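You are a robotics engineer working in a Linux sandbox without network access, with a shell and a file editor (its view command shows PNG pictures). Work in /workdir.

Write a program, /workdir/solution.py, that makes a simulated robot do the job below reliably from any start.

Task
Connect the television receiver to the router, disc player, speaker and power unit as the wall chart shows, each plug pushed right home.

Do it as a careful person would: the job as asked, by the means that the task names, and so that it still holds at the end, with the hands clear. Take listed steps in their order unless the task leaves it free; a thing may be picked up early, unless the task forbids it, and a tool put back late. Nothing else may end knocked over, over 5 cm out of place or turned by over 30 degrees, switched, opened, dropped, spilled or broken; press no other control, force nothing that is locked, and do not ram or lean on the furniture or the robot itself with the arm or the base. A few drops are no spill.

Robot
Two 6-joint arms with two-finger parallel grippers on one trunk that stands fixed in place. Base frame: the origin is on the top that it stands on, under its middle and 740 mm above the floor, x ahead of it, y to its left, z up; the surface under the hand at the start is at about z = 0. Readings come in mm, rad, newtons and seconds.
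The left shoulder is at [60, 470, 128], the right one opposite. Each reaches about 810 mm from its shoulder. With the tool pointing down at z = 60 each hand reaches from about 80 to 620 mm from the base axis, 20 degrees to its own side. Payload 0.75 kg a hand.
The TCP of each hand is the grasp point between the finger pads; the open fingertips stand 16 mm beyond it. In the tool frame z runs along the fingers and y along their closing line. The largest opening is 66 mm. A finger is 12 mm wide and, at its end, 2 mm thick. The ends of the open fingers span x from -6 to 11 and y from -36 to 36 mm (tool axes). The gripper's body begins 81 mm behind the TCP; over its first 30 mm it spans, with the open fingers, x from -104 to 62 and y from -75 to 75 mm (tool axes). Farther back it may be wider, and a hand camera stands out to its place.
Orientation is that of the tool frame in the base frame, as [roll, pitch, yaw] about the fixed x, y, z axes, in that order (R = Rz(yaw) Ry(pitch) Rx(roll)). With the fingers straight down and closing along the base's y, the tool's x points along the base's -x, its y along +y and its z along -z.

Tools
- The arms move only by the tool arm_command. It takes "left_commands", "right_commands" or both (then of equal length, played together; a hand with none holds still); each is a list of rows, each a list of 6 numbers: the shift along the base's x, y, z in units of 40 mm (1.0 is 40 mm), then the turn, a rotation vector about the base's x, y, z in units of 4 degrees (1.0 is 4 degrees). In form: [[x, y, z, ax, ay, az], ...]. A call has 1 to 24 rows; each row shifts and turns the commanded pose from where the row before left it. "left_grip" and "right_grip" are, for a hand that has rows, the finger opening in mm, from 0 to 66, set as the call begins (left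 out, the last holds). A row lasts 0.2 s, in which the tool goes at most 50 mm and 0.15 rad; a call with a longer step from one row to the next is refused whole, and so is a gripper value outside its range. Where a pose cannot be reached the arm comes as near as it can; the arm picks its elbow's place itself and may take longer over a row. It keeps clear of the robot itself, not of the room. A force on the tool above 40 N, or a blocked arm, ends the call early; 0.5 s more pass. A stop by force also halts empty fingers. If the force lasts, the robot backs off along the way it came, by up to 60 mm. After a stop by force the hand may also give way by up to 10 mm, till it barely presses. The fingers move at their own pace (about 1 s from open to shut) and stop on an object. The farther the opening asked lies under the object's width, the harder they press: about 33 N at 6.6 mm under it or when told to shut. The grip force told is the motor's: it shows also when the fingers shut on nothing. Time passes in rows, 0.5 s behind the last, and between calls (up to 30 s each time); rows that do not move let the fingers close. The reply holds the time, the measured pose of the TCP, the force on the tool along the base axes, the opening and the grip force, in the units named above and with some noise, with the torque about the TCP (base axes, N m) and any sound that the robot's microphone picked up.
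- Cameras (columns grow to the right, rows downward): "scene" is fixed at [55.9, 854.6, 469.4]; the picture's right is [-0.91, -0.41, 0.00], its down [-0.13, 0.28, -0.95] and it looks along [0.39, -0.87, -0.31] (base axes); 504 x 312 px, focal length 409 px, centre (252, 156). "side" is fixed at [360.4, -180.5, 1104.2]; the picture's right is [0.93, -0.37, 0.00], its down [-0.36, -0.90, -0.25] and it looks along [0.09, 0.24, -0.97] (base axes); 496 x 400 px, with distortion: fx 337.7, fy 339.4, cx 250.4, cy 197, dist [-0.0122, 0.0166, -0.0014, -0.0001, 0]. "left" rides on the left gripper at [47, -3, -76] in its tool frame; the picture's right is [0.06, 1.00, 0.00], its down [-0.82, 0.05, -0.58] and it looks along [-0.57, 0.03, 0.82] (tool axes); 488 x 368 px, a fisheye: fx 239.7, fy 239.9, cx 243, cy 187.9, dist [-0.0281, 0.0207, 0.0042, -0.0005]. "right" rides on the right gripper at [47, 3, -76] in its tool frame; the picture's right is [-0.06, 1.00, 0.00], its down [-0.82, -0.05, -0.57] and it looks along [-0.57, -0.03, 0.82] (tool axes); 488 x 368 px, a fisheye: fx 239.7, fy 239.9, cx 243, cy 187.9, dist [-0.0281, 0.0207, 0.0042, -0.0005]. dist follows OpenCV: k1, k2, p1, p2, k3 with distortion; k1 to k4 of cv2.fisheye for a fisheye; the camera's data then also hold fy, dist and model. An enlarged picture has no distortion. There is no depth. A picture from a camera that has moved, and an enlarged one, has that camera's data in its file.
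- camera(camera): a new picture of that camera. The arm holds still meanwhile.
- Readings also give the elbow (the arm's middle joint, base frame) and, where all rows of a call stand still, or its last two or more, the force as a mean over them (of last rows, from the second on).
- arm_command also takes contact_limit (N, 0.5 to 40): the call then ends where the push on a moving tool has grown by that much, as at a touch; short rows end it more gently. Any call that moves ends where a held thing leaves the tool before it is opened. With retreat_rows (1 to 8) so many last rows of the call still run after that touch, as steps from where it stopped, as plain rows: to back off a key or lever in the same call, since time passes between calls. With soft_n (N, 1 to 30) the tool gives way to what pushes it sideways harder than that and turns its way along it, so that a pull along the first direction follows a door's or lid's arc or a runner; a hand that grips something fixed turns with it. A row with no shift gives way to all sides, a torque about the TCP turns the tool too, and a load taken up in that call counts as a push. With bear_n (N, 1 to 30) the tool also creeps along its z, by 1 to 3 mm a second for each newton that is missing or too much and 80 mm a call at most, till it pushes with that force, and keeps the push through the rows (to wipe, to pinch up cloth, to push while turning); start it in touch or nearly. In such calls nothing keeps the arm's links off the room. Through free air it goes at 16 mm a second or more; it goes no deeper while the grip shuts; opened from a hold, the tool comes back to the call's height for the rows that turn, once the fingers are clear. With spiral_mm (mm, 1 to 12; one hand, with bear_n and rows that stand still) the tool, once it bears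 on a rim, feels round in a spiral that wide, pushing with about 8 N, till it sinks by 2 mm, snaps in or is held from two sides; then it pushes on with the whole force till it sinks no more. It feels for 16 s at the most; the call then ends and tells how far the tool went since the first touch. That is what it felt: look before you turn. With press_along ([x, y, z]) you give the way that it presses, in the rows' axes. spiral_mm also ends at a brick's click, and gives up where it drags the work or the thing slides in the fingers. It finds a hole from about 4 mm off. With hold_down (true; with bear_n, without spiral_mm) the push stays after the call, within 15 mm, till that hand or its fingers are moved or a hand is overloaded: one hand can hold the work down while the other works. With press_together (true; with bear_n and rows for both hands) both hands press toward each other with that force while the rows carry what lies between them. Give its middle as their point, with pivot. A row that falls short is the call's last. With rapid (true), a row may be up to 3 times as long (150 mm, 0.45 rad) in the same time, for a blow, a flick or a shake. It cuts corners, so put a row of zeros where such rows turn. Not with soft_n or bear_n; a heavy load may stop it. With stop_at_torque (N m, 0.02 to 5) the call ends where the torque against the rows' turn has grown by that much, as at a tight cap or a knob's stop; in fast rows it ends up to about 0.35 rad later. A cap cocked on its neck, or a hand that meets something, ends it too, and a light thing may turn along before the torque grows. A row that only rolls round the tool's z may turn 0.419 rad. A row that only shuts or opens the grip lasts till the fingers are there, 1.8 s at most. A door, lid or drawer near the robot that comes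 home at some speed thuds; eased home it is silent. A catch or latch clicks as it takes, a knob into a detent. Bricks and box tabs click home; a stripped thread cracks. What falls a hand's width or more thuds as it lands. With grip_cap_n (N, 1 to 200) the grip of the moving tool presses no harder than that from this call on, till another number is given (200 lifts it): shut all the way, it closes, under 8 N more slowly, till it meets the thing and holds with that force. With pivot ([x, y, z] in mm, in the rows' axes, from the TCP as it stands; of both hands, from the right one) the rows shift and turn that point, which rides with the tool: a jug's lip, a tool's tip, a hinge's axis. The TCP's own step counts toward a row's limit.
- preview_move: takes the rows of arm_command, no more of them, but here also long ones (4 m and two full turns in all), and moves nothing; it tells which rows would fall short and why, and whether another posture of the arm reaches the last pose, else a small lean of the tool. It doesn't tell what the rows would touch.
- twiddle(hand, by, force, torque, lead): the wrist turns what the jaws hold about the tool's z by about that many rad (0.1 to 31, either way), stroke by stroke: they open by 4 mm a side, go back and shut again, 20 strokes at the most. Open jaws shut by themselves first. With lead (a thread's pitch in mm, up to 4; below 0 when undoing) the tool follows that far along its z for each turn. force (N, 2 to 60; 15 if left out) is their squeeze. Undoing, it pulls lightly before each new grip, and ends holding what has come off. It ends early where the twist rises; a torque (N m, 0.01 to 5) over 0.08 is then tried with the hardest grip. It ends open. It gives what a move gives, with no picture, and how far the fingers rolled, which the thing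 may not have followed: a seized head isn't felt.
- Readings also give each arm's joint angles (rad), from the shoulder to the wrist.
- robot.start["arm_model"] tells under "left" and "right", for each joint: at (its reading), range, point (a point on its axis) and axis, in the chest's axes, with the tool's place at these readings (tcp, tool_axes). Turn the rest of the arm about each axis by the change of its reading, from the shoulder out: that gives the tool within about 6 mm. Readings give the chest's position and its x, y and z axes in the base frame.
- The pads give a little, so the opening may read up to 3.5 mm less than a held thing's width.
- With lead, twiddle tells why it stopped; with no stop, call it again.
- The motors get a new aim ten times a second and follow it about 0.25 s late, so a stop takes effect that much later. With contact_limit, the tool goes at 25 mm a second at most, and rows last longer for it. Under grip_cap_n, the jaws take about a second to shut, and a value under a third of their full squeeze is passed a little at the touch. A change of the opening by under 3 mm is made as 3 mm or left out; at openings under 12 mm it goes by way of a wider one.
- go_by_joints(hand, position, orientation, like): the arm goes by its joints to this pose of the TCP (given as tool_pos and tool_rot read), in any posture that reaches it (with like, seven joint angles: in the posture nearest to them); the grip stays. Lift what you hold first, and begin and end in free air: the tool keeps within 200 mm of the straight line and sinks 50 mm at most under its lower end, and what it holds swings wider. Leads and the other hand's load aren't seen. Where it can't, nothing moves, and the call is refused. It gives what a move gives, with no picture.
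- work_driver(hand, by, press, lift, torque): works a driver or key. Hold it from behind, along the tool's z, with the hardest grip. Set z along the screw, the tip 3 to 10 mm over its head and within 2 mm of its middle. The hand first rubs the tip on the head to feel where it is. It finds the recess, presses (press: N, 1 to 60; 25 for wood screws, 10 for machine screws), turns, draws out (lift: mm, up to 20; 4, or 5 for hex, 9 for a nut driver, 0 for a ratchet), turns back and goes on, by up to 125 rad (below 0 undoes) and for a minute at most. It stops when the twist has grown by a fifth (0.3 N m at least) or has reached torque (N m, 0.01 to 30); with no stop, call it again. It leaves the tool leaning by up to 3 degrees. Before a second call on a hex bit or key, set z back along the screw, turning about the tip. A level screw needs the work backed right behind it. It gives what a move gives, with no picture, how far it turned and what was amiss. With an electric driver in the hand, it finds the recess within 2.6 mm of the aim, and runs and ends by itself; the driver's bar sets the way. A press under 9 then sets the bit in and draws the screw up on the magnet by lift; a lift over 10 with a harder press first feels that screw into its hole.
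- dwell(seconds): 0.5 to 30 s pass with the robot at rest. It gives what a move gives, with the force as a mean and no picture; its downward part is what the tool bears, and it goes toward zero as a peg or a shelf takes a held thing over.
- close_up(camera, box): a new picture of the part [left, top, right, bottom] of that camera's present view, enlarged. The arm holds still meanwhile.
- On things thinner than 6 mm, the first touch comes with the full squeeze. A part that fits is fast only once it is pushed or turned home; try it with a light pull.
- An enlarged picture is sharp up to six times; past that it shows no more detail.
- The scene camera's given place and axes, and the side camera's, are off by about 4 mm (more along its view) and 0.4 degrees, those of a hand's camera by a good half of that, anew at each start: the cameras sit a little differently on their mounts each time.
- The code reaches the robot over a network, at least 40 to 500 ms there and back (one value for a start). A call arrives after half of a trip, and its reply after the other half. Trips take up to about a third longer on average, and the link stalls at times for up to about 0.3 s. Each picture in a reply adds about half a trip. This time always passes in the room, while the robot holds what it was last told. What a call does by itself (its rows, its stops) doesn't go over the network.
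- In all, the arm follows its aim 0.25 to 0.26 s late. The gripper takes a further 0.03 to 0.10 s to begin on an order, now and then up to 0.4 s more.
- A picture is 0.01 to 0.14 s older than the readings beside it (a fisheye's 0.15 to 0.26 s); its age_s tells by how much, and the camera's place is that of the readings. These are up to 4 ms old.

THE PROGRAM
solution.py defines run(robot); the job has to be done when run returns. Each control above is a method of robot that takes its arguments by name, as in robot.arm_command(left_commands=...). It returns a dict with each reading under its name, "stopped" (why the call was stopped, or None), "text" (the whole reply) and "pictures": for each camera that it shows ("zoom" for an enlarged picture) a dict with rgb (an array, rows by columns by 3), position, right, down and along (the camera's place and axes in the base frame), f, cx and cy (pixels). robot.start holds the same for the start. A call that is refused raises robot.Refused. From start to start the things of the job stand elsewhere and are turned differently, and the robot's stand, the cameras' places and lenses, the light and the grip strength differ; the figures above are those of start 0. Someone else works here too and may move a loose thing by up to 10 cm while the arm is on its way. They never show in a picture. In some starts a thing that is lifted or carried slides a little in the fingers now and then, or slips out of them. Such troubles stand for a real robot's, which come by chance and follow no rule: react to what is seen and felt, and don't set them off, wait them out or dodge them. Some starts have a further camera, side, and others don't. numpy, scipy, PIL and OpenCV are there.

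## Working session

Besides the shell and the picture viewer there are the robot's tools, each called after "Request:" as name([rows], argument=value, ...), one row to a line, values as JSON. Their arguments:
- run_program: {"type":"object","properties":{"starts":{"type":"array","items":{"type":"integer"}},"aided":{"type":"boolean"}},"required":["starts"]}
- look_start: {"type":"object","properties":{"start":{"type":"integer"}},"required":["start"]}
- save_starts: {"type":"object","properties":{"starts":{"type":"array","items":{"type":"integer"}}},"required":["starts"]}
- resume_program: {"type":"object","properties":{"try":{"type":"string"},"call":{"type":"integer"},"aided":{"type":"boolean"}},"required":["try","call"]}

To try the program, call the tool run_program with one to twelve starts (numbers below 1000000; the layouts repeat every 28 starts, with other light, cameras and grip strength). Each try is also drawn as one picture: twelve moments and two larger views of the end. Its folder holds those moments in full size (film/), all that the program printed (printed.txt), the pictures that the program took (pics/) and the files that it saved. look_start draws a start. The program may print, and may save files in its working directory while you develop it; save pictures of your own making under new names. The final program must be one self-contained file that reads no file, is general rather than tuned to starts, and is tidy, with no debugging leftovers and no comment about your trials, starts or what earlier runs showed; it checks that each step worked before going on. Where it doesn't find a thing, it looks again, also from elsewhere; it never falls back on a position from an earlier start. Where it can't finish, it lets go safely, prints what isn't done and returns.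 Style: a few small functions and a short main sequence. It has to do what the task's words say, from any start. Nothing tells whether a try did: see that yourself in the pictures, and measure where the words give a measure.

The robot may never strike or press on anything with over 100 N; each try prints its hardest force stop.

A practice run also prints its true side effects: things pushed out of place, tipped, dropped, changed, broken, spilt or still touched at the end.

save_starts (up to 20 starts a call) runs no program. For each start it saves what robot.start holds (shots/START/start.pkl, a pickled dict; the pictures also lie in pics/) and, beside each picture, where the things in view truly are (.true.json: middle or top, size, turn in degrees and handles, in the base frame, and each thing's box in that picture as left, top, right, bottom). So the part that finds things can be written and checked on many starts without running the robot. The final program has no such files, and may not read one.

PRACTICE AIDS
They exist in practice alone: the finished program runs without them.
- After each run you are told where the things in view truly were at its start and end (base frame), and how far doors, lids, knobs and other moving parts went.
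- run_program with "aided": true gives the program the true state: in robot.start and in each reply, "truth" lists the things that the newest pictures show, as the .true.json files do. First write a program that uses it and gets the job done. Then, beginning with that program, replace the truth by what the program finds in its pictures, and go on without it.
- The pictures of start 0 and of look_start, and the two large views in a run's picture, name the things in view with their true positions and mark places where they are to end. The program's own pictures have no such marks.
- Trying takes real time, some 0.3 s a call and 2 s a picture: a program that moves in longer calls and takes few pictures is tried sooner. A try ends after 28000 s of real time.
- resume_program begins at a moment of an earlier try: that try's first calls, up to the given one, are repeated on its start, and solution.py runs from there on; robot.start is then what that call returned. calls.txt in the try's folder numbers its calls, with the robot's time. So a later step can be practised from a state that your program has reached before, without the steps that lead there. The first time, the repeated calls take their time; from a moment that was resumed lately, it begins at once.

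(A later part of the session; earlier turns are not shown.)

```bash
cd /workdir; cat src/d_plugs.py src/e_room.py
```

```text
# ---------------------------------------------------------------- plugs

WIRING = {      # as the wall chart has it
    "network": [("receiver", "NETWORK"), ("router", "NETWORK")],
    "video": [("receiver", "VIDEO IN"), ("disc player", "VIDEO OUT")],
    "audio": [("receiver", "AUDIO OUT"), ("speaker", "AUDIO IN")],
    "power": [("power unit", "POWER"), ("receiver", "POWER")],
}
# The leads have to cross in pairs. The upper one of a pair is put back out of the way,
# and laid over the lower one when that is fast, so that no cord is caught under another.
LOWER, UPPER = ("network", "power"), ("video", "audio")

# A plug's frame: origin in the middle of its body's front, x along the metal tip, z up.
# Each lead: colour, body width and height, whether the body is round, length of the tip.
LEADS = {
    "network": ((1.0, 0.83, 0.16), 13.8, 12.8, False, 13),
    "video": ((0.3, 0.52, 1.0), 19.85, 11.85, False, 9),
    "audio": ((0.45, 1.0, 0.5), 12.4, 12.4, True, 14),
    "power": ((1.0, 0.22, 0.2), 13.2, 13.2, True, 10),
}
BODY, SLEEVE = 30, 10       # lengths of a plug's body and of the cone behind it
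LOOP = 205                  # length of a lead that is doubled at its middle
GRIP_BACK = 18              # how far behind the body's front the fingers hold it


def table_grid(area, z):
    """Points a millimetre apart over an area (x from and to, y from and to) of the table."""
    xs, ys = np.meshgrid(np.arange(*area[:2]), np.arange(*area[2:]), indexing="ij")
    return np.stack([xs, ys, 0 * xs + z], -1)


def distance_to(zone):
    return cv2.distanceTransform((~zone).astype(np.uint8), cv2.DIST_L2, 5).clip(0, 999)


class Lead:
    """What the plugs of a lead look like."""

    def __init__(self, name, corner=1.8, sleeve=(3.8, 2.8)):
        self.name, self.sockets = name, WIRING[name]
        colour, self.width, self.height, self.round, self.tip = LEADS[name]
        self.colour = np.array(colour)
        self.parts = [self._body(corner), np.vstack([self._ring(-BODY, sleeve[0]),
                                                     self._ring(-BODY - SLEEVE, sleeve[1])])]

    @staticmethod
    def _ring(x, radius):
        angles = np.linspace(0, 2 * np.pi, 32, endpoint=False)
        return np.stack([x + 0 * angles, radius * np.cos(angles), radius * np.sin(angles)], 1)

    def _body(self, corner):
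        arc = np.linspace(0, np.pi / 2, 5)
        if self.round:
            rear = [self._ring(corner * (1 - np.sin(a)) - BODY,
                               self.width / 2 - corner * (1 - np.cos(a))) for a in arc]
            return np.vstack([self._ring(0, self.width / 2), *rear])
        ball = np.array([(np.sin(a), np.cos(a) * np.cos(b), np.cos(a) * np.sin(b))
                         for a in arc for b in arc])
        octant = np.array([BODY, self.width, self.height]) / 2 + corner * (ball - 1)
        return np.vstack([octant * signs - [BODY / 2, 0, 0]
                          for signs in itertools.product((-1, 1), repeat=3)])

    def tint(self, view):
        """How much of the lead's colour, and none of the table's, each pixel holds."""
        white = view.white
        hue = self.colour * white
        hue = hue - white * (hue @ white) / (white @ white)
        return view.rgb @ (hue / norm(hue)).astype(np.float32)

    def mask(self, view, faint=False):
        """Which pixels have the lead's colour, if wanted even as faintly as a distant cord."""
        rgb = view.rgb / view.white.astype(np.float32)
        chroma = rgb - rgb.mean(2, keepdims=True)
        hue = self.colour - self.colour.mean()
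        along = chroma @ hue / norm(hue)
        share = along * self.colour.mean() / norm(hue)
        if faint:
            vivid = (share > 0.055 * np.percentile(view.grey, 80)) & (share > cv2.dilate(share, np.ones((5, 5))) / 2)
        else:
            vivid = share > 0.42 * (rgb.mean(2) + 5)
        return (vivid & (along > (0.87 if faint else 0.92) * norm(chroma, axis=2))).astype(np.float32)

    def silhouette(self, view, pose):
        """Which pixels a plug at this pose in the camera's frame covers."""
        image = np.zeros_like(view.grey)
        for part in self.parts:
            hull = cv2.convexHull(view.project(apply(pose, part)).astype(np.int32))
            cv2.polylines(cv2.fillConvexPoly(image, hull, 1), [hull], True, 1, 7)
        return image

    def _stencil(self, yaw):
        """Weights for a map of the table: for where a plug shows, against where it doesn't."""
        across, along = np.meshgrid(np.arange(-40, 41), np.arange(-40, 41))
        x, y, _ = apply(turn("z", -yaw), np.stack([along, across, 0 * along], -1)).transpose(2, 0, 1)
        x, y, half = x - BODY / 2, abs(y), self.width / 2
        body = (abs(x + BODY / 2) < BODY / 2 - 1) & (y < half - 1)
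        cable = (abs(x + BODY + 11) < 10) & (y < 2)
        flanks = (abs(x + BODY / 2) < BODY / 2 + 12) & (abs(y - half - 7) < 2)
        ahead = (abs(x - 9) < 4) & (y < half)
        neck = (abs(x + BODY + 14) < 7) & (abs(y - 8) < 2)
        return sum(weight * zone / zone.sum() for zone, weight in (
            (body, 0.8), (cable, 0.2), (flanks, -0.8), (ahead, -0.4), (neck, -0.4))).astype(np.float32)

    def spot(self, view, camera, area):
        """Rough poses of things like this lead's plugs in an area (x, y from and to) of the table."""
        table = table_grid(area, self.height / 2)
        flat = np.nan_to_num(view.sample(self.mask(view), apply(inv(camera), table)))
        yaws = np.arange(-180, 180, 10)
        scores = np.array([cv2.filter2D(flat, -1, self._stencil(yaw)) for yaw in yaws])
        best, poses = scores.max(0), []
        while best.max() > 0.5 and len(poses) < 4:
            cell = np.unravel_index(best.argmax(), best.shape)
            yaw = yaws[scores[:, cell[0], cell[1]].argmax()]
            poses.append(shift(*table[cell]) @ turn("z", yaw) @ shift(BODY / 2))
            DEBUG("   spot", self.name, round(float(best.max()), 2), table[cell][:2], yaw)
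            for behind in (-BODY / 2, -BODY - SLEEVE):
                best[norm(table - apply(poses[-1], [behind, 0, 0]), axis=2) < 22] = 0
        return poses

    def bend(self, view, camera, area):
        """A free place on the cord's bend, with x toward the plugs; and the lead's greatest x."""
        table = table_grid(area, 2.5)
        own, plugs, others = (view.sample(mask, apply(inv(camera), table)) > 0.4 for mask in (
            self.mask(view, True), self.mask(view), self.others(view)))
        own &= (table[..., 0] > 50) | (abs(table[..., 1]) > 140)        # the robot's trunk is bluish
        plugs = distance_to(~plugs) > 3.5
        _, labels, boxes, _ = cv2.connectedComponentsWithStats(own.astype(np.uint8))
        own &= (norm(boxes[labels, 2:4], axis=2) > 60) | np.isin(labels, labels[plugs])
        if not own.any():
            raise Trouble(f"the {self.name} lead isn't seen")
        both = cv2.connectedComponents(plugs.astype(np.uint8))[0] > 2
        from_plugs, from_others = distance_to(plugs), distance_to(others)
        merit = ((2.5 if both else 0.7) * from_plugs - table[..., 0]
                 - 8 * np.clip(20 - from_others, 0, None) - 8 * np.clip(80 - from_plugs, 0, None))
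        points = table[own]
        near = points[norm(points - points[merit[own].argmax()], axis=1) < 16]
        across = np.linalg.svd((near - near.mean(0))[:, :2])[2][1]
        across *= np.sign(across @ (points.mean(0) - near.mean(0))[:2])
        return twist([*near.mean(0)[:2], 0, 0, 0, np.arctan2(across[1], across[0])]), points[:, 0].max()

    def others(self, view):
        """Which pixels of a view from afar show the other leads."""
        return np.max([Lead(name).mask(view, True) for name in LEADS if name != self.name], 0)

    def outline(self, pose):
        """Points on the outline that the camera sees, with inward normals and tangents."""
        eye = inv(pose)[:3, 3]
        found = []
        for part in self.parts:
            seen = apply(pose, part)
            flat = seen[:, :2] / seen[:, 2:]
            hull = cv2.convexHull(flat.astype(np.float32), returnPoints=False).ravel()
            hull = np.r_[hull, hull[0]]
            along = np.r_[0, np.cumsum(norm(np.diff(flat[hull], axis=0), axis=1))]
            marks = np.arange(0, along[-1], 0.6 / pose[2, 3])
            side = np.searchsorted(along, marks, "right") - 1
            points = np.stack([np.interp(marks, along, part[hull, k]) for k in range(3)], 1)
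            normals = np.cross(part[hull[side + 1]] - eye, part[hull[side]] - eye)
            normals *= np.sign(np.sum(normals * (part.mean(0) - points), 1))[:, None]
            tangents = np.cross(normals, points - eye)
            found.append((points, normals / norm(normals, axis=1)[:, None],
                          tangents / norm(tangents, axis=1)[:, None]))
        return [np.concatenate(column) for column in zip(*found)]

    def fit(self, view, guess, spread, reaches=(4, 3, 2, 1.5, 1, 0.7, 0.5)):
        """The plug's pose in the camera's frame, and the share of its outline that agrees."""
        tint = self.tint(view)
        level = max(np.percentile(tint, 99), 8)
        unshaded = np.clip(tint, 0.15 * level, 0.45 * level)

        def measure(pose, reach):
            points, normals, tangents = self.outline(pose)
            offsets, slopes, sigma, _ = edge_equations(
                view, unshaded if reach > 1 else tint, pose, points, normals, tangents, reach)
            steps = np.nan_to_num(offsets)[:, None] + 8 * sigma[:, None] * [-1, 1]
            outside, inside = np.nan_to_num(view.sample(
                tint, apply(pose, points[:, None] + normals[:, None] * steps[..., None]))).T
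            clean = np.clip(2.5 * (inside - outside) / (abs(inside) + 3) - 1, 0, 1)
            return offsets, slopes, sigma, 0.2 * clean * (inside > 4)

        pose, information = fit(measure, guess, spread, reaches)
        offsets, _, sigma, trust = measure(pose, 0.8)
        return pose, np.mean((abs(offsets) < 0.2 + 2 * sigma) & (trust > 0.05))


def clutter(view):
    """Which pixels show a part of any lead."""
    return np.max([Lead(name).mask(view) for name in LEADS], 0)

# ---------------------------------------------------------------- where things stand

ROW = {"receiver": 0, "disc player": 233, "speaker": -197, "router": 360, "power unit": -290}
ARM_DOUBT = np.r_[np.radians([1.5, 1, 1, 3, 3, 3]), [0.001] * 6, 1.8, 1.8, 3.5, [0.005] * 3]
FIT_FLOOR = np.diag([0.3, 0.15, 0.15, 0.0015, 0.002, 0.002]) ** 2
FINGER_EDGES = np.array([       # of an open finger as its camera sees it, in the tool's frame
    [(-1.3, 33, 13.35), (-11.9, 33, -48.6)], [(1.4, 33, 15.3), (5.9, 33, 15.25)],
    [(8.7, 35.5, 14.45), (15.55, 42, -12.25)]])


def finger_outline():
    """Points on both fingers' edges, with outward normals and tangents."""
    found = []
    for start, end in np.vstack([FINGER_EDGES, FINGER_EDGES * [1, -1, 1]]):
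        points = np.linspace(start, end, int(norm(end - start)))
        tangent, normal = (way / norm(way) for way in (end - start, np.cross(end - start, [0, 1, 0])))
        found.append(np.broadcast_arrays(points, normal * np.sign(normal @ (start - [2.5, 0, 0])), tangent))
    return [np.concatenate(column) for column in zip(*found)]


class Room:
    """One Gaussian estimate of the devices' places and of the errors in the arms' readings.

    For each arm: its joints' offsets, their play, and the error of its camera's mount.
    For each device: x, y and yaw of its front.
    """

    def __init__(self):
        self.fronts = {name: Front(name) for name in ROW}
        self.overview = None    # the newest view of the table, and the way into its frame
        self.slot = {"left": np.arange(18), "right": np.arange(18, 36)}
        self.slot.update({name: 36 + 3 * k + np.arange(3) for k, name in enumerate(ROW)})
        self.mean = np.r_[np.zeros(36), np.ravel([(480, y - 40, 0) for y in ROW.values()])]
        self.cov = np.diag(np.r_[ARM_DOUBT, ARM_DOUBT, [15, 15, 0.06] * len(ROW)] ** 2)
        self.cov[36:, 36:] += np.kron(np.ones((len(ROW),) * 2), np.diag([30, 60, 0]) ** 2)

    def offsets(self, side, state=None):
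        errors = (self.mean if state is None else state)[self.slot[side]]
        return errors[:6] + errors[6:12]

    def front(self, name, state=None):
        x, y, yaw = (self.mean if state is None else state)[self.slot[name]]
        return twist([x, y, 0, 0, 0, yaw])

    def socket(self, name, label):
        """The pose of a socket's mouth, with x into it."""
        y, z = next((y, z) for text, _, y, z in DEVICES[name][3] if text == label)
        return self.front(name) @ shift(0, y, z)

    def between(self, lead):
        """The point midway between a lead's sockets."""
        return np.mean([self.socket(*socket)[:3, 3] for socket in lead.sockets], 0)

    def clear(self, points, margin):
        """Whether all these points keep off the devices."""
        for name, front in self.fronts.items():
            x, y, z = apply(inv(self.front(name)), points).T
            if (np.max([-x, abs(y) - front.width / 2, z - front.height], 0) < margin).any():
                return False
        return True

    def camera(self, arm, view, state=None):
        """The true pose of the camera that has just taken this view."""
        mount = twist((self.mean if state is None else state)[self.slot[arm.side][12:]])
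        tool = arm.forward(arm.joints + self.offsets(arm.side, state))[0]
        return tool @ inv(arm.forward(arm.joints)[0]) @ view.pose @ mount

    def see_fingers(self, arm, view):
        """Finds the error of a camera's mount from where it shows the open fingers; tells whether it could."""
        slot, image = self.slot[arm.side][12:], 40 * np.log(view.grey + 10)
        points, normals, tangents = finger_outline()
        to_camera, spread = inv(arm.mount), np.diag(ARM_DOUBT[12:]) ** 2
        edges = apply(to_camera, points), normals @ to_camera[:3, :3].T, tangents @ to_camera[:3, :3].T

        def measure(pose, reach):
            offsets, slopes, sigma, contrast = edge_equations(view, image, pose, *edges, reach)
            return offsets, slopes, sigma, 0.2 * np.clip(contrast / 2 - 0.25, 0, 1)

        def agreement(result):
            offsets, _, _, trust = measure(result[0], 1.5)
            return 5 * np.mean(trust * (abs(offsets) < 0.4))

        pose, information = best = max((fit(measure, np.eye(4), spread, (4, 3, 2, 1.5, 1, 1), shift(*start))
                                        for start in itertools.product((0, -3, 3), (0, -3, 3), (0, -5, 5))), key=agreement)
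        DEBUG("  fingers", SHOW(inv(pose)), round(agreement(best), 2))
        if agreement(best) > 0.7:
            self.mean[slot] = gap(np.eye(4), inv(pose))
            self.cov[np.ix_(slot, slot)] = inv(inv(spread) + information) + spread / 60
        return agreement(best) > 0.7

    def loosen(self, name, doubts):
        self.cov[self.slot[name], self.slot[name]] += np.square(doubts)

    def slide(self, name, distance):
        """Notes that a device has slid back under a push."""
        self.mean[self.slot[name][:2]] += distance * self.front(name)[:2, 0]
        self.loosen(name, [3, 1.5, 0.06])

    def forget_play(self, side, travelled):
        play, kept = self.slot[side][6:12], np.exp(-travelled / 150)
        self.mean[play] *= kept
        self.cov[play] *= kept
        self.cov[:, play] *= kept
        self.cov[play, play] += (1 - kept ** 2) * ARM_DOUBT[6:12] ** 2

    def _sight(self, arm, view, name, state):
        """The front's pose in the camera's frame, and how it twists with the state."""
        def seen(x):
            return inv(self.camera(arm, view, x)) @ self.front(name, x)

        pose, slopes = seen(state), np.zeros((6, len(state)))
        for k in np.r_[self.slot[arm.side], self.slot[name]]:
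            nudged = state + 1e-4 * (np.arange(len(state)) == k)
            slopes[:, k] = gap(np.eye(4), inv(pose) @ seen(nudged)) / 1e-4
        return pose, slopes

    def _update(self, arm, view, name, measured, information):
        """Takes a front's measured pose in, unless it is at odds with the estimate."""
        noise = inv(information + 1e-6 * np.eye(6)) + FIT_FLOOR
        state = self.mean
        for _ in range(3):
            pose, slopes = self._sight(arm, view, name, state)
            miss = gap(np.eye(4), inv(pose) @ measured) + slopes @ (state - self.mean)
            weight = inv(slopes @ self.cov @ slopes.T + noise)
            state = self.mean + self.cov @ slopes.T @ weight @ miss
        if miss @ weight @ miss > 35:
            DEBUG(f"SURPRISE {name} {miss @ weight @ miss:.0f}")
            return False
        self.cov = self.cov - self.cov @ slopes.T @ weight @ slopes @ self.cov
        self.mean, self.cov = state, (self.cov + self.cov.T) / 2
        return True

    def observe(self, arm, view, name, slack=None):
        """Refines the estimate by what the view shows of a front; tells whether it was seen.

        With a slack (mm) the front is searched for, also that far from where it should be.
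        """
        front = self.fronts[name]
        guess, slopes = self._sight(arm, view, name, self.mean)
        spread, score, start = slopes @ self.cov @ slopes.T + FIT_FLOOR, 1, guess
        if slack is not None:
            doubts = np.array([0.4, 0.4, 0, 0, 0, 0.002]) * slack
            spread = spread + np.diag(doubts ** 2)
            score, start = search_front(view, front, guess, spread)
            score /= max(np.isfinite(view.sample(view.grey, apply(start, front.points)[None])).mean(), 0.3)
        pose, information, support = fit_front(view, front, guess, 4 * spread, start)
        DEBUG(f"   obs {arm.side} {name} score {score:.2f} support {support:.0f}", SHOW(inv(guess) @ pose)); LOG("front", name, view, pose, guess, spread)
        if score < 0.33 or support < 80:
            return False
        if self._update(arm, view, name, pose, information):
            return True
        if slack:
            self.loosen(name, doubts[[0, 1, 5]])
            return self._update(arm, view, name, pose, information)
        return False
```

```bash
cd /workdir; cat src/f_arm.py src/g_look.py
```

```text
# ---------------------------------------------------------------- an arm

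JOINTS = [0, 1, 3, 4, 5, 6]
TRAIL = np.array([3, 13, 6.5, 6, 5, 6]) / 1000     # how far friction keeps a joint off its aim
STIFFNESS = np.array([68, 245, 275, 85, 110, 15]) * 1000      # of the joints (N mm / rad)
STRAIN = 70                                        # the aim may lie this far (mm) beyond the tool
LEVER = np.array([1, 1, 1, 200, 200, 200])         # weighs turns against shifts
ROW_UNITS = np.repeat([40, np.radians(4)], 3)      # of a command's shifts and turns
DOWN = frame(np.diag([-1.0, 1.0, -1.0]))           # fingers down, camera on the robot's side


def tool_pose(x, y, z, yaw=0, lean=0):
    return shift(x, y, z) @ turn("z", yaw) @ turn("y", -lean) @ DOWN


def on_grid(pose):
    """The pose rounded as the robot rounds its commands, so that short rows add up exactly."""
    angles = Rotation.from_matrix(pose[:3, :3]).as_euler("xyz").round(4)
    return frame(Rotation.from_euler("xyz", angles).as_matrix(), pose[:3, 3].round(1))


class Arm:
    """Moves a hand to true poses, making up for its joints' offsets and friction."""

    def __init__(self, robot, side, room):
        self.robot, self.side, self.room = robot, side, room
        self.outward = 1 if side == "left" else -1
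        start, model = robot.start, robot.start["arm_model"][side]
        self.home, self.limits, self.pivots, axes = (
            np.array(model[key])[JOINTS] for key in ("at", "range", "point", "axis"))
        self.axes = axes / norm(axes, axis=1)[:, None]
        self.chest, self.tool = (
            frame(Rotation.from_matrix(np.transpose(axes)).as_matrix(), place) for axes, place in (
                (start["chest axes"], start["chest position"]), (model["tool_axes"], model["tcp"])))
        self._read(start)
        self.aim, self.sag, self.sense = self.joints, np.zeros(6), np.ones(6)
        self.wide = View(start["pictures"][side])
        self.mount = inv(self.forward(self.joints)[0]) @ self.wide.pose

    def forward(self, joints):
        """The tool's pose at these joint angles, and how it moves with each of them."""
        pose, axes, pivots = self.chest, [], []
        for axis, pivot, angle in zip(self.axes, self.pivots, joints - self.home):
            axes.append(pose[:3, :3] @ axis)
            pivots.append(apply(pose, pivot))
            rot = cv2.Rodrigues(axis * angle)[0]
            pose = pose @ frame(rot, pivot - rot @ pivot)
        pose = pose @ self.tool
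        return pose, np.vstack([np.cross(axes, pose[:3, 3] - np.array(pivots)).T, np.transpose(axes)])

    def solve(self, pose, joints, rounds=4):
        for _ in range(rounds):
            now, slopes = self.forward(joints)
            slopes = slopes * LEVER[:, None]
            joints = joints + np.linalg.solve(slopes.T @ slopes + 30 * np.eye(6),
                                              slopes.T @ (gap(now, pose) * LEVER))
        return joints

    def _call(self, control, **arguments):
        try:
            return getattr(self.robot, control)(**arguments)
        except self.robot.Refused as refusal:
            raise Trouble(f"{control} is refused: {refusal}") from refusal

    def _read(self, reply):
        self.reply = reply
        self.opening, self.force = reply[self.side + "_opening"], reply[self.side + "_ft_force"]
        read = frame(Rotation.from_euler("xyz", reply[self.side + "_tool_rot"]).as_matrix(),
                     reply[self.side + "_tool_pos"])
        self.joints = self.solve(read, np.array(reply[self.side + "_joint angles"])[JOINTS], 2)

    @property
    def true_joints(self):
        return self.joints + self.room.offsets(self.side)

    @property
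    def pose(self):
        return self.forward(self.true_joints)[0]

    @property
    def holding(self):
        return self.opening > 2 and self.reply[self.side + "_grasp_force"] > 5

    def route(self, targets, step=25, spare=2, joints=None):
        """True joint angles along straight ways through poses; None if the arm can't follow.

        The joints keep some degrees to spare, from their ends and from a straight wrist.
        """
        joints, path = self.true_joints if joints is None else joints, []
        for target in targets:
            start = self.forward(joints)[0]
            way = gap(start, target)
            count = int(norm(way * [1, 1, 1, 300, 300, 300]) / step) + 1
            for part in np.arange(1, count + 1) / count:
                pose = shift(*start[:3, 3]) @ twist(way * part) @ frame(start[:3, :3])
                joints = self.solve(pose, joints)
                read = joints - self.room.offsets(self.side)
                slack = np.r_[read - self.limits[:, 0], self.limits[:, 1] - read, read[4], joints[4]]
                if norm(gap(self.forward(joints)[0], pose) * LEVER) > 2 or slack.min() < np.radians(spare):
                    return None
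                path.append(joints)

    def permits(self, targets):
        """Whether the robot's own check lets the arm through true poses, moved a little toward its shoulder."""
        joints, poses = self.true_joints, [self.forward(self.aim)[0]]
        for target in targets:
            path = self.route([target], spare=0, joints=joints)
            if path is None:
                return False
            joints = path[-1]
            poses.append(shift(-7, 7 * self.outward) @ self.forward(joints - self.room.offsets(self.side))[0])
        rows = [list(step / ROW_UNITS) for step in map(gap, poses, poses[1:])]
        return "short" not in self._call("preview_move", **{self.side + "_commands": rows})["text"]

    def play(self, aims, grip=None):
        """Sends joint aims as rows of the tool's pose."""
        options = {} if grip is None else {self.side + "_grip": grip}
        poses = [on_grid(self.forward(aim)[0]) for aim in [self.aim, *aims]]
        rows = []
        for step in map(gap, poses, poses[1:]):
            parts = int(max(norm(step[:3]) / 45, norm(step[3:]) / 0.13)) + 1
            rows += [list(step / parts / ROW_UNITS)] * parts
        before = self.pose
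        for first in range(0, len(rows), 24):
            options[self.side + "_commands"] = rows[first:first + 24]
            self._read(self._call("arm_command", **options))
            stopped = self.reply["stopped"]
            if stopped or "out of reach" in self.reply["text"]:
                self.aim = self.joints + (0 if stopped else self.sag)
                raise Trouble(f"the {self.side} arm {stopped or 'fell short'}")
        self.aim = aims[-1]
        self.room.forget_play(self.side, norm(gap(before, self.pose) * LEVER))

    def travel(self, target, grip=None):
        """Goes up from among the leads and over to a pose, by its joints if no straight way is open."""
        rise = 130 - self.pose[2, 3]
        up = [shift(-20, 0, rise) @ self.pose] if rise > 10 else []
        if self.route([*up, target]) is None:
            path = self.route([target], joints=self.home)
            if path is None:
                raise Trouble(f"the {self.side} arm can't reach {target[:3, 3].round()}")
            if up and self.route(up) is not None:
                self.move(*up)
            aim, up = path[-1] - self.room.offsets(self.side), []
            pose = self.forward(aim)[0]
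            DEBUG("by joints")
            self._read(self._call(
                "go_by_joints", hand=self.side, position=list(pose[:3, 3]), like=list(np.insert(aim, 2, 0)),
                orientation=list(Rotation.from_matrix(pose[:3, :3]).as_euler("xyz"))))
            self.aim = self.joints if self.reply["stopped"] else aim
            self.room.forget_play(self.side, np.inf)
        self.move(*up, target, grip=grip)

    def move(self, *targets, step=25, grip=None, free=True):
        """Goes straight through true poses, each joint's aim as far ahead as it will trail."""
        path = self.route(targets, step)
        if path is None:
            raise Trouble(f"the {self.side} arm can't reach {targets[-1][:3, 3].round()}")
        aims, last, earlier = [], self.true_joints, self.joints
        lead = self.aim - self.joints - self.sag
        for joints in path:
            lead = np.where(abs(joints - last) > 0.0007, TRAIL * np.sign(joints - last), lead)
            aims.append(joints - self.room.offsets(self.side) + self.sag + lead)
            last = joints
        self.play(aims + aims[-1:], grip)
        if free:
            lag = self.aim - self.joints
            moved = (abs(self.joints - earlier) > 0.0007) & (abs(lead) == TRAIL)
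            self.sag = np.where(moved, lag - lead, np.clip(self.sag, lag - 0.8 * TRAIL, lag + 0.8 * TRAIL))

    def creep(self, target, way, run_up=0, learn=0, force=0, both_ways=False):
        """Comes slowly to a pose along a direction, ready to push with a force.

        A run-up (mm) takes up the joints' friction first; after it no joint turns back, unless
        both ways are allowed. In free air a share of what is missed is learnt as sag.
        """
        joints = self.solve(target, self.true_joints)
        slopes, ahead = self.forward(joints)[1], joints - self.true_joints
        rate = self.solve(shift(*way) @ target, joints) - joints
        self.sense = np.sign(rate if run_up else np.where(abs(ahead) * both_ways > 0.002, ahead, self.sense))
        strain = force * (way @ slopes[:3]) / STIFFNESS
        lead = self.sense * TRAIL + strain * STRAIN / max(STRAIN, norm(slopes[:3] @ strain))
        aim = joints - self.room.offsets(self.side) + self.sag + lead
        start, aims = self.aim, []
        if run_up:
            start = aim - run_up * rate - self.sense * (2 * TRAIL + 0.004)
            aims = [start, start]
        self.play(aims + [start + part * (aim - start) for part in (0.4, 0.7, 0.9, 1, 1)])
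        self.sag = self.sag + learn * (self.aim - self.joints - lead - self.sag)

    def relax(self, bearing=0):
        """Stops pushing, but for a force (N) with which the tool bears downward."""
        self.play([self.joints + self.sag - bearing * self.forward(self.joints)[1][2] / STIFFNESS] * 2)

    def touch_down(self, pose):
        """Lowers the tool to a pose, and on till it rests lightly on the table."""
        free = self.force[2]
        for depth in range(-2, 9, 2):
            self.move(shift(z=-depth) @ pose, step=4, free=False)
            if self.force[2] > free + 6:
                break
        DEBUG("  touch", depth, free, self.force[2], round(self.pose[2, 3], 1))
        self.relax(6)

    def grip(self, opening):
        self.play([self.aim] * 6, opening)

    def heard(self, sound):
        return any(line.startswith("heard") and sound in line for line in self.reply["text"].splitlines())

    def view(self, point=None, size=140):
        """The hand camera's picture, or the part of it round a point, enlarged."""
        if point is None:
            return View(self._call("camera", camera=self.side)["pictures"][self.side])
        middle = self.wide.project(apply(inv(self.pose @ self.mount), point))
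        middle = np.clip(middle, size / 2, np.array(self.wide.grey.shape[::-1]) - size / 2)
        box = [int(edge) for edge in np.r_[middle - size / 2, middle + size / 2]]
        return View(self._call("close_up", camera=self.side, box=box)["pictures"]["zoom"])

# ---------------------------------------------------------------- looking

def park(arm):
    """Takes a hand up and aside, out of the other's way."""
    rest = tool_pose(270, 330 * arm.outward, 250)
    if norm(gap(arm.pose, rest)[:3]) > 30:
        arm.travel(rest)


def make_way(arms, arm):
    for other in arms:
        if other is not arm:
            park(other)


def check_cameras(arms):
    """Finds how each hand's camera sits, from a view of its fingers against the table."""
    for arm in arms:
        for x, y, z, lean in ((190, 230, 220, 0), (230, 180, 180, -20), (200, 280, 160, -10)):
            arm.travel(tool_pose(x, y * arm.outward, z, 0, lean), grip=66)
            if arm.room.see_fingers(arm, arm.view()):
                break


def find_devices(arms):
    """Looks at the devices from several sides, which also shows the errors of the arms."""
    for arm, pair in zip(arms, (["disc player", "router"], ["speaker", "power unit"])):
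        make_way(arms, arm)
        room, out, seen = arm.room, arm.outward, set()
        looks = [(["receiver"], (-190, 30, 200, 0, 42)), (pair, (-170, 50, 170, 0, 38)),
                 (["receiver"], (-130, 150, 140, -25, 25)), (pair, (-120, -10, 130, 22, 30)),
                 (["receiver"], (-170, 90, 160, 0, 45)), (pair, (-150, 110, 150, -10, 25))]
        for count, (names, (x, y, z, yaw, lean)) in enumerate(looks):
            if count >= 4 and seen.issuperset(names):
                continue
            arm.travel(shift(*room.front(names[0])[:3, 3]) @ tool_pose(x, out * y, z, out * yaw, lean))
            view = arm.view(apply(arm.pose, [0, 0, 46]), 260)
            seen.update(name for name in names if room.observe(arm, view, name, slack=0))
        if len(seen) < 3:
            raise Trouble(f"not found: {', '.join({'receiver', *pair} - seen)}")


def see_device(arm, socket, slack=None):
    """Corrects the place of a socket's device by a new picture; tells whether it was seen."""
    view = arm.view(apply(arm.room.socket(*socket), [0, 0, -4]), 220)
    return arm.room.observe(arm, view, socket[0], slack)


def find_again(arms, socket):
    """Looks for a socket's device with an empty hand, farther and farther round its place."""
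    room = arms[0].room
    for slack, (x, y, z, lean) in zip((10, 40, 110), ((-130, 0, 100, 35), (-170, 40, 130, 38), (-210, 0, 170, 38))):
        arm = arms[0 if room.socket(*socket)[1, 3] > 0 else 1]
        make_way(arms, arm)
        arm.travel(shift(*room.socket(*socket)[:3, 3]) @ tool_pose(x, y * arm.outward, z, 0, lean), grip=66)
        if room.observe(arm, arm.view(apply(arm.pose, [0, 0, 46]), 260), socket[0], slack):
            return
    raise Trouble(f"the {socket[0]} isn't seen")


def middle(plug):
    return apply(plug, [-BODY / 2, 0, 0])


def see_plug(arm, lead, view, guesses, doubts):
    """The pose of a plug that the newest view shows near one of these guesses, or None."""
    camera = arm.room.camera(arm, view)
    pose, share = max((lead.fit(view, inv(camera) @ guess, np.diag(doubts) ** 2) for guess in guesses),
                      key=lambda result: result[1])
    DEBUG(f"   plug share {share:.2f}", SHOW(inv(guesses[0]) @ camera @ pose), TRUE(lead, camera @ pose)); LOG("plug", lead.name, view, pose, inv(camera) @ guesses[0])
    return camera @ pose if share > 0.35 else None


def see_plug_near(arm, lead, view, guess):
    """The pose of a plug that lies on the table at a guess or near it."""
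    area = np.round(np.repeat(middle(guess)[:2], 2) + [-60, 60, -60, 60])
    near = [rough for rough in lead.spot(view, arm.room.camera(arm, view), area)
            if norm(gap(guess, rough) * [1, 1, 0, 0, 0, 50]) < 28]
    plug = see_plug(arm, lead, view, [guess, *near], [4, 4, 1.5, 0.05, 0.05, 0.07])
    if plug is None:
        raise Trouble(f"the {lead.name} plug isn't where it was seen")
    return plug


def see_held(arm, lead, held, pitch_doubt=0.03):
    """The pose of the held plug in the tool's frame; it may have slid since it was last seen."""
    view = arm.view(middle(arm.pose @ held), 150)
    camera = inv(arm.pose) @ arm.room.camera(arm, view)
    guess = inv(camera) @ held
    spread = np.diag([1.5, 1.5, 0.8, 0.02, 0, 0.02]) ** 2
    pivoting = pitch_doubt * np.array([0, 0, -GRIP_BACK, 0, 1, 0])
    pose, share = lead.fit(view, guess, spread + np.outer(pivoting, pivoting))
    for x, z, pitch in itertools.product((0, -6, 6), (0, -5, 5), (0, -14, 14)):
        if share < 0.45:
            slid = guess @ shift(x - BODY / 2, 0, z) @ turn("y", pitch) @ shift(BODY / 2)
            other, rate = lead.fit(view, slid, np.diag([4, 0.5, 4, 0.02, 0.15, 0.02]) ** 2)
            if rate > share + 0.05:
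                pose, share = other, rate
    DEBUG(f"   held share {share:.2f}", SHOW(inv(guess) @ pose), TRUE(lead, arm.pose @ camera @ pose)); LOG("held", lead.name, view, pose, guess)
    if share < 0.3:
        raise Trouble(f"the {lead.name} plug isn't seen in the hand")
    return camera @ pose


def stations(arms, lead):
    """Arms with poses from which to look down at the table, the likeliest first."""
    room = arms[0].room
    x, y = room.front("receiver")[:2, 3]
    for back, sides, yaw in ((220, (240, 80, -80, -240), 0), (160, (320, 160, 10, -160, -320), 20),
                             (330, (240, 80, -80, -240), -15)):
        for side in sorted(sides, key=lambda side: abs(y + side - room.between(lead)[1])):
            for arm, (z, lean) in itertools.product(nearest_first(arms, y + side), ((250, 0), (230, 10))):
                pose = tool_pose(x - back, y + side, z, -yaw * arm.outward, lean)
                if arm.route([pose], spare=5, joints=arm.home) is not None:
                    yield arm, pose
                    break


def overview(arms, arm, station):
    """A view of the table, its camera's pose, and the area in which leads may lie."""
    room = arm.room
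    make_way(arms, arm)
    arm.travel(station, grip=66)
    view = arm.view()
    camera = room.camera(arm, view)
    room.overview = view, inv(camera); LOG("table", "", view, camera)
    x, y = room.front("receiver")[:2, 3]
    return view, camera, (round(x) - 520, round(x), round(y) - 520, round(y) + 430)


def find_bend(arms, arm, lead, y):
    """Looks for a lead's bend from behind, and again from nearer if it lies off to a side."""
    x = arm.room.front("receiver")[0, 3] - 340
    bend, front = lead.bend(*overview(arms, arm, tool_pose(x, y, 250)))
    if abs(bend[1, 3] - y) > 80:
        y = arm.outward * np.clip(arm.outward * bend[1, 3], 10, 300)
        bend, front = lead.bend(*overview(arms, arm, tool_pose(x, y, 240)))
    return bend, front


def find_plugs(arms, lead, done):
    """The poses of a lead's loose plugs, from left to right."""
    room, found, count = arms[0].room, [], len(lead.sockets) - len(done)
    for arm, station in stations(arms, lead):
        view, camera, area = overview(arms, arm, station)
        eye = camera[:3, 3]
        seated = [middle(room.socket(*socket)) for socket in done]
        known = [eye + (point - eye) * (eye[2] - 6) / (eye[2] - point[2]) for point in seated]
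        for rough in lead.spot(view, camera, area):
            if all(norm(middle(rough) - place) > 14 for place in [*known, *map(middle, found)]):
                plug = see_plug(arm, lead, arm.view(middle(rough), 80), [rough], [4, 4, 1, 0.03, 0.03, 0.12])
                found += [] if plug is None else [plug]
        if len(found) >= count:
            break
    if not found:
        raise Trouble(f"no loose {lead.name} plug is seen")
    return sorted(found[:count], key=lambda plug: -plug[1, 3])


def standing_out(arms, lead, socket):
    """The arm that has looked, and how far (mm) a plug stands out of a socket; None if there is none."""
    room = arms[0].room
    arm = arms[0 if room.socket(*socket)[1, 3] > 0 else 1]
    make_way(arms, arm)
    for x, y, z in ((-55, 0, 60), (-70, 30, 80), (-70, -25, 70)):
        lookout = room.socket(*socket) @ tool_pose(x, y * arm.outward, z, 0, 40)
        if norm(gap(arm.pose, lookout)[:3]) > 25:
            arm.travel(lookout, grip=40)
        see_device(arm, socket, slack=20)
        mouth = room.socket(*socket)
        guesses = [mouth @ shift(-out) @ turn("z", yaw) for out in (0, 5) for yaw in (0, -5, 5)]
        plug = see_plug(arm, lead, arm.view(middle(mouth), 150), guesses, [4, 0.25, 0.1, 0.03, 0.05, 0.05])
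        if plug is not None:
            return arm, -(inv(mouth) @ plug)[0, 3]
    return arm, None
```

```bash
cd /workdir; cat src/h_plan.py src/i_hand.py
```

```text
# ---------------------------------------------------------------- planning

TIPS = np.array([(x, y, 16) for x in (-6, 6) for y in (-20, 20)], float)
GRIPPER = np.vstack([       # points on the fingers and the gripper's body, in the tool's frame
    *(TIPS * [1 + 4 * part, 1 + 2 * part, 1] - [0, 0, 97 * part] for part in np.linspace(0, 1, 8)),
    list(itertools.product(np.linspace(-104, 62, 20), np.linspace(-75, 75, 7), (-81, -111)))])
HOVER = shift(-22, 0, -52)              # from a grasp to where the camera looks at it
SIGHT = np.array([-0.17, 0, 0.985])     # its line of sight from there, in the tool's frame


def grasp_pose(lead, plug, lean, flip=0):
    """The tool's pose round a plug's body, with the fingertips just above its underside."""
    sin, cos = np.sin(np.radians(lean)), np.cos(np.radians(lean))
    return (shift(*middle(plug)) @ turn("z", heading(plug) + flip)
            @ tool_pose(-1.5 - 10 * sin, 0, 16 * cos + 8 * abs(sin) + 1.2 - lead.height / 2, 0, lean))


def short_of(tool, distance):
    return tool @ shift(*-distance * SIGHT)


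def lifted(room, tool, held):
    """The tool's pose that has a plug just taken above the others and clear of the devices."""
    plug = short_of(tool, 45) @ held
    limit = min(room.front(name)[0, 3] for name in DEVICES) - 55
    return shift(min(0, limit - plug[0, 3]), 0, 80 - plug[2, 3]) @ plug @ inv(held)


def at_socket(room, lead, socket, held, depth, aside=0, rise=0):
    """The tool's pose that puts the held plug's tip at a depth in a socket."""
    return room.socket(*socket) @ shift(depth - lead.tip, aside, rise) @ inv(held)


def on_table(lead, held, place):
    """The tool's pose that lays the held plug down at a place (x, y), pointing at the devices."""
    tool = shift(*place) @ inv(held)
    lowest = apply(tool, np.vstack([TIPS, apply(held, np.vstack(lead.parts))]))[:, 2].min()
    return shift(z=1.5 - lowest) @ tool


def workable(arm, poses, spare=6):
    """Whether the arm can go through these poses with some degrees, and some room, to spare."""
    path, margin = arm.route(poses, 35, spare), min(spare - 3, 4)
    return (path is not None and path[:, 2].max() < 2.8
            and all(arm.room.clear(apply(arm.forward(joints)[0], GRIPPER), margin) for joints in path))


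def nearest_first(arms, y):
    return sorted(arms, key=lambda arm: -y * arm.outward)


def apart(one, other):
    """How far the cords' ends of two plugs, or sockets, lie from each other on the table."""
    return norm(gap(one @ shift(-BODY - SLEEVE), other @ shift(-BODY - SLEEVE))[:2])


def passing(place, fellow, side):
    """How far a plug at this place would come over to its fellow from its own side (1 is left)."""
    return max(0, 50 - side * (place[1, 3] - fellow[1, 3]))


def next_move(room, lead, plugs, wanted):
    """Which plug to take next, to which socket, where its fellow is, and on which side of it.

    A plug isn't to pass over its fellow, and is to draw on it as little as may be.
    """
    sockets = sorted(lead.sockets, key=lambda socket: -room.socket(*socket)[1, 3])
    if len(plugs) == 2:
        return min(zip(plugs, sockets, plugs[::-1], (1, -1)), key=lambda move: (
            apart(room.socket(*move[1]), move[2]) + 5 * passing(room.socket(*move[1]), *move[2:])))
    moves = zip(plugs * 2, sockets, [room.socket(*socket) for socket in sockets[::-1]], (1, -1))
    return min((move for move in moves if move[1] in wanted),
               key=lambda move: apart(move[0], room.socket(*move[1])))


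def insertions(arms, lead, plug, socket):
    """Arms, leans and ways with which the plug can be taken and pushed home, the easiest first."""
    room = arms[0].room
    order = nearest_first(arms, room.socket(*socket)[1, 3])
    for spare, arm, lean in [*itertools.product([11], order, (40, 34, 45, 27)),
                             *itertools.product([6], order, (40, 34, 27, 20, 45))]:
        tool = grasp_pose(lead, plug, lean)
        held = inv(tool) @ plug
        way = [shift(z=60) @ tool @ HOVER, tool @ HOVER, tool, lifted(room, tool, held),
               *(at_socket(room, lead, socket, held, *place) for place in ((-50, 0, 60), [-22], [lead.tip]))]
        if workable(arm, way, spare):
            yield (arm, lean), way


def spare_places(room, lead, fellow, side):
    """Places from which a plug is easily brought to its socket, the freest and nearest first."""
    def cost(offsets):
        (rank, back), aside = offsets
        place = shift(x - back, y + aside)
        seen = view.sample(taken, apply(to_camera @ place @ shift(-BODY / 2), patch))
        return (100 * (np.nan_to_num(seen, nan=0.2) * nearness).max() + 7 * rank + abs(aside) / 10
                + passing(place, fellow, side) + max(0, apart(place, fellow) - 250))

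    (view, to_camera), patch = room.overview, table_grid((-50, 50, -50, 50), 3)
    taken, nearness = np.maximum(lead.others(view), lead.mask(view)), np.clip(1 - norm(patch, axis=2) / 50, 0, 1)
    x, y = room.front("receiver")[0, 3], np.clip(room.between(lead)[1], -230, 230)
    backs = (195, 225, 165) if lead.name in UPPER else (130, 165, 200)
    return [(x - back, y + aside) for (_, back), aside in sorted(
        itertools.product(enumerate(backs), range(-150, 151, 25)), key=cost)[:12]]


def relays(arms, lead, plug, places):
    """Arms, leans, flips and ways with which the plug can be laid in one of these places."""
    room = arms[0].room
    for place, arm, lean, flip in itertools.product(
            places[::4], nearest_first(arms, plug[1, 3]), (20, 0, 35, -15, 45), (0, 180)):
        tool = grasp_pose(lead, plug, lean, flip)
        held = inv(tool) @ plug
        way = [shift(z=60) @ tool @ HOVER, tool @ HOVER, tool, lifted(room, tool, held), on_table(lead, held, place)]
        if workable(arm, way):
            yield (arm, lean, flip), way


def choose(arms, plans, skip):
    """The first plan that the robot lets pass once so many are skipped, with the other arm out of its way."""
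    passed = set()
    for plan, way in plans:
        make_way(arms, plan[0])
        if plan not in passed and plan[0].permits(way):
            passed.add(plan)
        DEBUG("  preview", plan[0].side, plan[1:], plan[0].robot.last[:100])
        if len(passed) > skip:
            return plan
    return None


def arc(arm, bend, ahead, lean=0):
    """Poses of the tool that raise a cord's bend, and take it so far ahead, till the plugs hang free."""
    x, y, _ = apply(bend, [ahead, 0, 0])
    top = min(x, arm.room.front("receiver")[0, 3] - 110), arm.outward * max(arm.outward * y, 130)
    poses = [tool_pose(*bend[:2, 3] + (top - bend[:2, 3]) * (1 - np.cos(angle)), 16 + LOOP * np.sin(angle),
                       heading(bend) - 90 * arm.outward, lean * np.cos(angle))
             for angle in np.radians(np.arange(0, 91, 15))]
    return [*poses, shift(z=60) @ poses[-1]]

# ---------------------------------------------------------------- taking a plug and laying it down

def choose_grasp(arm, lead, view, plug, tool):
    """Fits a grasp between what lies round a plug.

    Gives the tool's pose, the opening, whether the grasp is fit for pushing the plug home,
    and whether a cord lies over the plug's front.
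    """
    to_camera = inv(arm.room.camera(arm, view))
    others = clutter(view) * (1 - lead.silhouette(view, to_camera @ plug))

    def gaps(pose, xs):
        aside, along = np.meshgrid(np.arange(0, 14.5, 0.5), xs)
        sides = [np.stack([along, side * (lead.width / 2 + aside), 0 * along + 14], -1) for side in (1, -1)]
        taken = [np.nan_to_num(view.sample(others, apply(to_camera @ pose, side))).sum(0) > 1.5 for side in sides]
        return np.array([aside[0, lane.argmax()] if lane.any() else 18 for lane in taken])

    options = []
    for along, merit in ((0, 9), (-3, 8), (2, 7), (-6, 6), (9, 1), (-18, 0)):
        pose = shift(*along * plug[:3, 0]) @ tool
        free = gaps(pose, np.arange(-9, 12))
        good = free.min() >= 5 and merit > 1
        options.append((min(free.min(), 8) + 0.1 * merit + 10 * good, pose, free, good))
    _, pose, free, good = max(options, key=lambda option: option[0])
    DEBUG("  gaps", [o[2].tolist() for o in options], "ahead", gaps(pose, np.arange(-32, -9)))
    covered = gaps(pose, np.arange(-32, -9)).min() < 2
    left, right = np.clip(free / 2 - 1, 1.5, 8)
    pose = shift(z=3 if free.min() < 4 else 0) @ pose @ shift(0, (left - right) / 2)
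    return pose, lead.width + left + right, good, covered


def grip_plug(arm, lead, plug, lean, flip=0):
    """Looks at a plug from nearby and grips it.

    Gives its pose in the tool's frame, whether it can be pushed home so, and whether it is covered.
    """
    hover = grasp_pose(lead, plug, lean, flip) @ HOVER
    arm.travel(shift(z=60) @ hover, grip=40)
    arm.move(hover, step=15)
    view = arm.view(middle(plug), 160)
    plug = see_plug_near(arm, lead, view, plug)
    tool, opening, good, covered = choose_grasp(arm, lead, view, plug, grasp_pose(lead, plug, lean, flip))
    way = tool[:3, :3] @ SIGHT
    arm.move(short_of(tool, 55), step=12, grip=opening)
    arm.move(short_of(tool, 28), step=8)
    arm.creep(short_of(tool, 26), way, run_up=5, learn=1)
    arm.creep(short_of(tool, 26), way, run_up=5, learn=0.6)
    arm.creep(short_of(tool, 18), way, learn=0.4)
    with contextlib.suppress(Trouble):
        arm.creep(tool, way)
    DEBUG("  down", SHOW(inv(tool) @ arm.pose), arm.reply[arm.side + "_ft_force"])
    arm.relax()
    if norm(gap(tool, arm.pose)[:3]) > 9:
        raise Trouble(f"the fingers don't get down round the {lead.name} plug")
    held = inv(arm.pose) @ plug
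    held[1, 3] -= middle(held)[1]
    arm.grip(0)
    DEBUG("  gripped", arm.opening, "good" if good else "POOR", "COVERED" if covered else "")
    if not (lead.width - 3.6 if good else 2) < arm.opening < lead.width + 0.5:
        arm.grip(opening)
        arm.move(short_of(arm.pose, 55), step=10)
        raise Trouble(f"the fingers haven't got the {lead.name} plug alone")
    return held, good, covered


def lift(arm, held, covered):
    """Lifts a gripped plug, after drawing it out from under any cord."""
    if covered:
        arm.move(shift(z=7) @ arm.pose @ held @ shift(-45) @ inv(held), step=6)
    target = lifted(arm.room, arm.pose, held)
    arm.move(short_of(arm.pose, 45), target, step=10)


def let_go(arm, lead):
    arm.grip(lead.width + 12)
    arm.move(shift(-15, 0, 50) @ arm.pose, step=10)


def withdraw(arm):
    """Takes a hand that is among the leads up and back, leaving what it holds on the table."""
    if arm.holding:
        height = apply(arm.pose, TIPS)[:, 2].min()
        with contextlib.suppress(Trouble):
            arm.move(shift(-20, 0, min(0, 8 - height)) @ arm.pose, step=8, free=False)
    if arm.opening < 30:
        arm.grip(32)
    if arm.pose[2, 3] < 100:
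        arm.move(shift(-15, 0, 50) @ arm.pose, step=10)


def lay_down(arm, lead, held, places):
    """Lays the held plug on the table, at the first of these places that the arm reaches."""
    for place in places:
        laid = on_table(lead, held, place)
        if workable(arm, [shift(z=50) @ laid, laid], 4) and arm.permits([shift(z=50) @ laid, laid]):
            break
    DEBUG("  laid at", np.round(place))
    arm.move(shift(z=50) @ laid, step=15)
    arm.move(shift(z=12) @ laid, step=10)
    arm.move(laid, step=4, free=False)
    let_go(arm, lead)


def carry(arm, bend, berth):
    """Peels a lead off the table by its bend, and lays it out again with the bend at a berth."""
    laid, *down = arc(arm, berth, LOOP)
    for lean in (0, -12, -24):
        pinch, *up = arc(arm, bend, 0.4 * LOOP, lean)
        if arm.permits([shift(z=70) @ pinch, pinch, *up]):
            break
    else:
        raise Trouble(f"the {arm.side} arm can't take up a lead at {bend[:2, 3].round()}")
    arm.travel(shift(z=70) @ pinch, grip=28)
    arm.move(shift(z=12) @ pinch, step=12)
    arm.touch_down(pinch)
    arm.grip(0)
    DEBUG("  pinched", lean, arm.opening, SHOW(inv(pinch) @ arm.pose), arm.force)
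    if 1 < arm.opening < 6:
        arm.move(*up, *down[::-1], shift(z=5) @ laid, step=14, free=False)
        DEBUG("  carried", arm.opening)
    arm.grip(28)
    arm.move(shift(z=70) @ arm.pose, step=15)


# ---------------------------------------------------------------- pushing a plug home

def in_socket(arm, socket, held, ahead):
    """Where a point of the held plug's axis, so far ahead of its body, is in the socket's frame."""
    return apply(inv(arm.room.socket(*socket)) @ arm.pose @ held, [ahead, 0, 0])


def line_up(arm, lead, socket, held):
    """Brings the plug's tip right before the socket; gives the plug's pose in the tool's frame."""
    def before(distance, rise=0):
        return at_socket(arm.room, lead, socket, held, -distance, 0, rise)

    for y, z, lean in ((22, 70, 40), (40, 85, 44), (-15, 80, 34), (22, 110, 27)):
        lookout = arm.room.socket(*socket) @ tool_pose(-77 - lead.tip, y * arm.outward, z, 0, lean)
        if workable(arm, [lookout], 3):
            arm.move(lookout, step=18)
            if see_device(arm, socket, slack=15):
                break
    else:
        raise Trouble(f"the {socket[0]} isn't where it was seen")
    held = see_held(arm, lead, held)
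    if not workable(arm, [before(30, 30), before(22), before(-lead.tip)], 3):
        raise Trouble(f"the {lead.name} plug sits badly in the fingers")
    way = arm.room.socket(*socket)[:3, 0]
    arm.move(before(30, 30), before(22), step=10)
    arm.creep(before(12), way, run_up=5, learn=1)
    held = see_held(arm, lead, held)
    see_device(arm, socket)
    if not workable(arm, [before(12), before(-lead.tip)], 3):
        raise Trouble(f"the {lead.name} plug has slid in the fingers")
    return held


def push(arm, lead, socket, held, most, aside, rise):
    """Pushes in short steps, harder where the plug resists; gives the depth and whether it snapped."""
    room, way = arm.room, arm.room.socket(*socket)[:3, 0]
    depth = in_socket(arm, socket, held, lead.tip)[0]
    force, boost, snapped = 0, 0, False
    SNAP("push", lead.name, socket, held); DEBUG("  anchor", round(aside, 1), round(rise, 1), SHOW(inv(room.socket(*socket)) @ arm.pose @ held))
    while not snapped and force <= most and depth < lead.tip + 55:
        try:
            arm.creep(at_socket(room, lead, socket, held, depth + 2.5, aside, rise + boost), way,
                      force=force, both_ways=depth > 1.2)
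        except Trouble:
            force = np.inf
        snapped, error = arm.heard("snap"), in_socket(arm, socket, held, lead.tip)
        DEBUG("  push", force, error.round(1), arm.reply[arm.side + "_ft_force"], "SNAP" * snapped)
        gain, depth = error[0] - depth, error[0]
        boost = np.clip(boost + (rise - error[2]) * (1 if depth > 1.2 else 0.4), -4, 4)
        force = force + 3 if gain < 1.2 else max(force - 2, 0) if gain > 3.5 else force
    arm.relax()
    if depth > lead.tip + 2.5:
        room.slide(socket[0], depth - lead.tip + 4 * (not snapped))
    return depth, snapped


def enter(arm, lead, socket, held, offsets):
    """Tries the tip on the socket's mouth at these offsets till it goes in; gives what push gives."""
    way = arm.room.socket(*socket)[:3, 0]
    for aside, rise in offsets:
        for depth, run_up, learn in ((-8, 5, 0.6), (-6, 0, 0.5), (-4, 0, 0.4), (-2, 0, 0.4)):
            arm.creep(at_socket(arm.room, lead, socket, held, depth, aside, rise), way, run_up, learn)
            DEBUG("  creep", in_socket(arm, socket, held, lead.tip).round(1))
        depth, snapped = push(arm, lead, socket, held, 9, aside, rise)
        if snapped or depth > 1.2:
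            break
    return depth, snapped


def push_home(arm, lead, socket, held):
    """Pushes a plug whose tip is in, each time set straight about the place where it passes the rim.

    Gives what push gives.
    """
    for _ in range(3):
        see_device(arm, socket, slack=0)
        held = see_held(arm, lead, held, pitch_doubt=0.08)
        depth, snapped = push(arm, lead, socket, held, 28, *in_socket(arm, socket, held, 3)[1:])
        if snapped or depth < 2.5:
            break
    return depth, snapped


def insert(arm, lead, socket, held):
    """Pushes the held plug into its socket and lets go of it; tells whether it snapped home."""
    for offsets in ([(0, 0)] * 2, [(0, 0), (0.9, 0), (-0.9, 0)], [(0, 0.9), (0, -0.9), (0, 0)]):
        held = line_up(arm, lead, socket, held)
        depth, snapped = enter(arm, lead, socket, held, offsets)
        if depth > 1.2 and not snapped:
            depth, snapped = push_home(arm, lead, socket, held)
        if snapped or depth > 2.5:
            let_go(arm, lead)
            return snapped
        arm.move(arm.pose @ held @ shift(-25) @ inv(held), step=6)
    raise Trouble(f"the {lead.name} plug doesn't go into the {socket[0]}")


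def make_sure(arms, lead, socket, snapped):
    """Looks at a plug and pushes it again unless it is home; tells whether it is, None if it is gone."""
    for again in (True, True, False):
        arm, out = standing_out(arms, lead, socket)
        DEBUG("  standing out", out)
        if out is None:
            return None
        if out < (2.5 if snapped else 1.5) or not again:
            return out < 2.5
        held, _, _ = grip_plug(arm, lead, arm.room.socket(*socket) @ shift(-out), 40)
        snapped = push_home(arm, lead, socket, held)[1]
        let_go(arm, lead)
```

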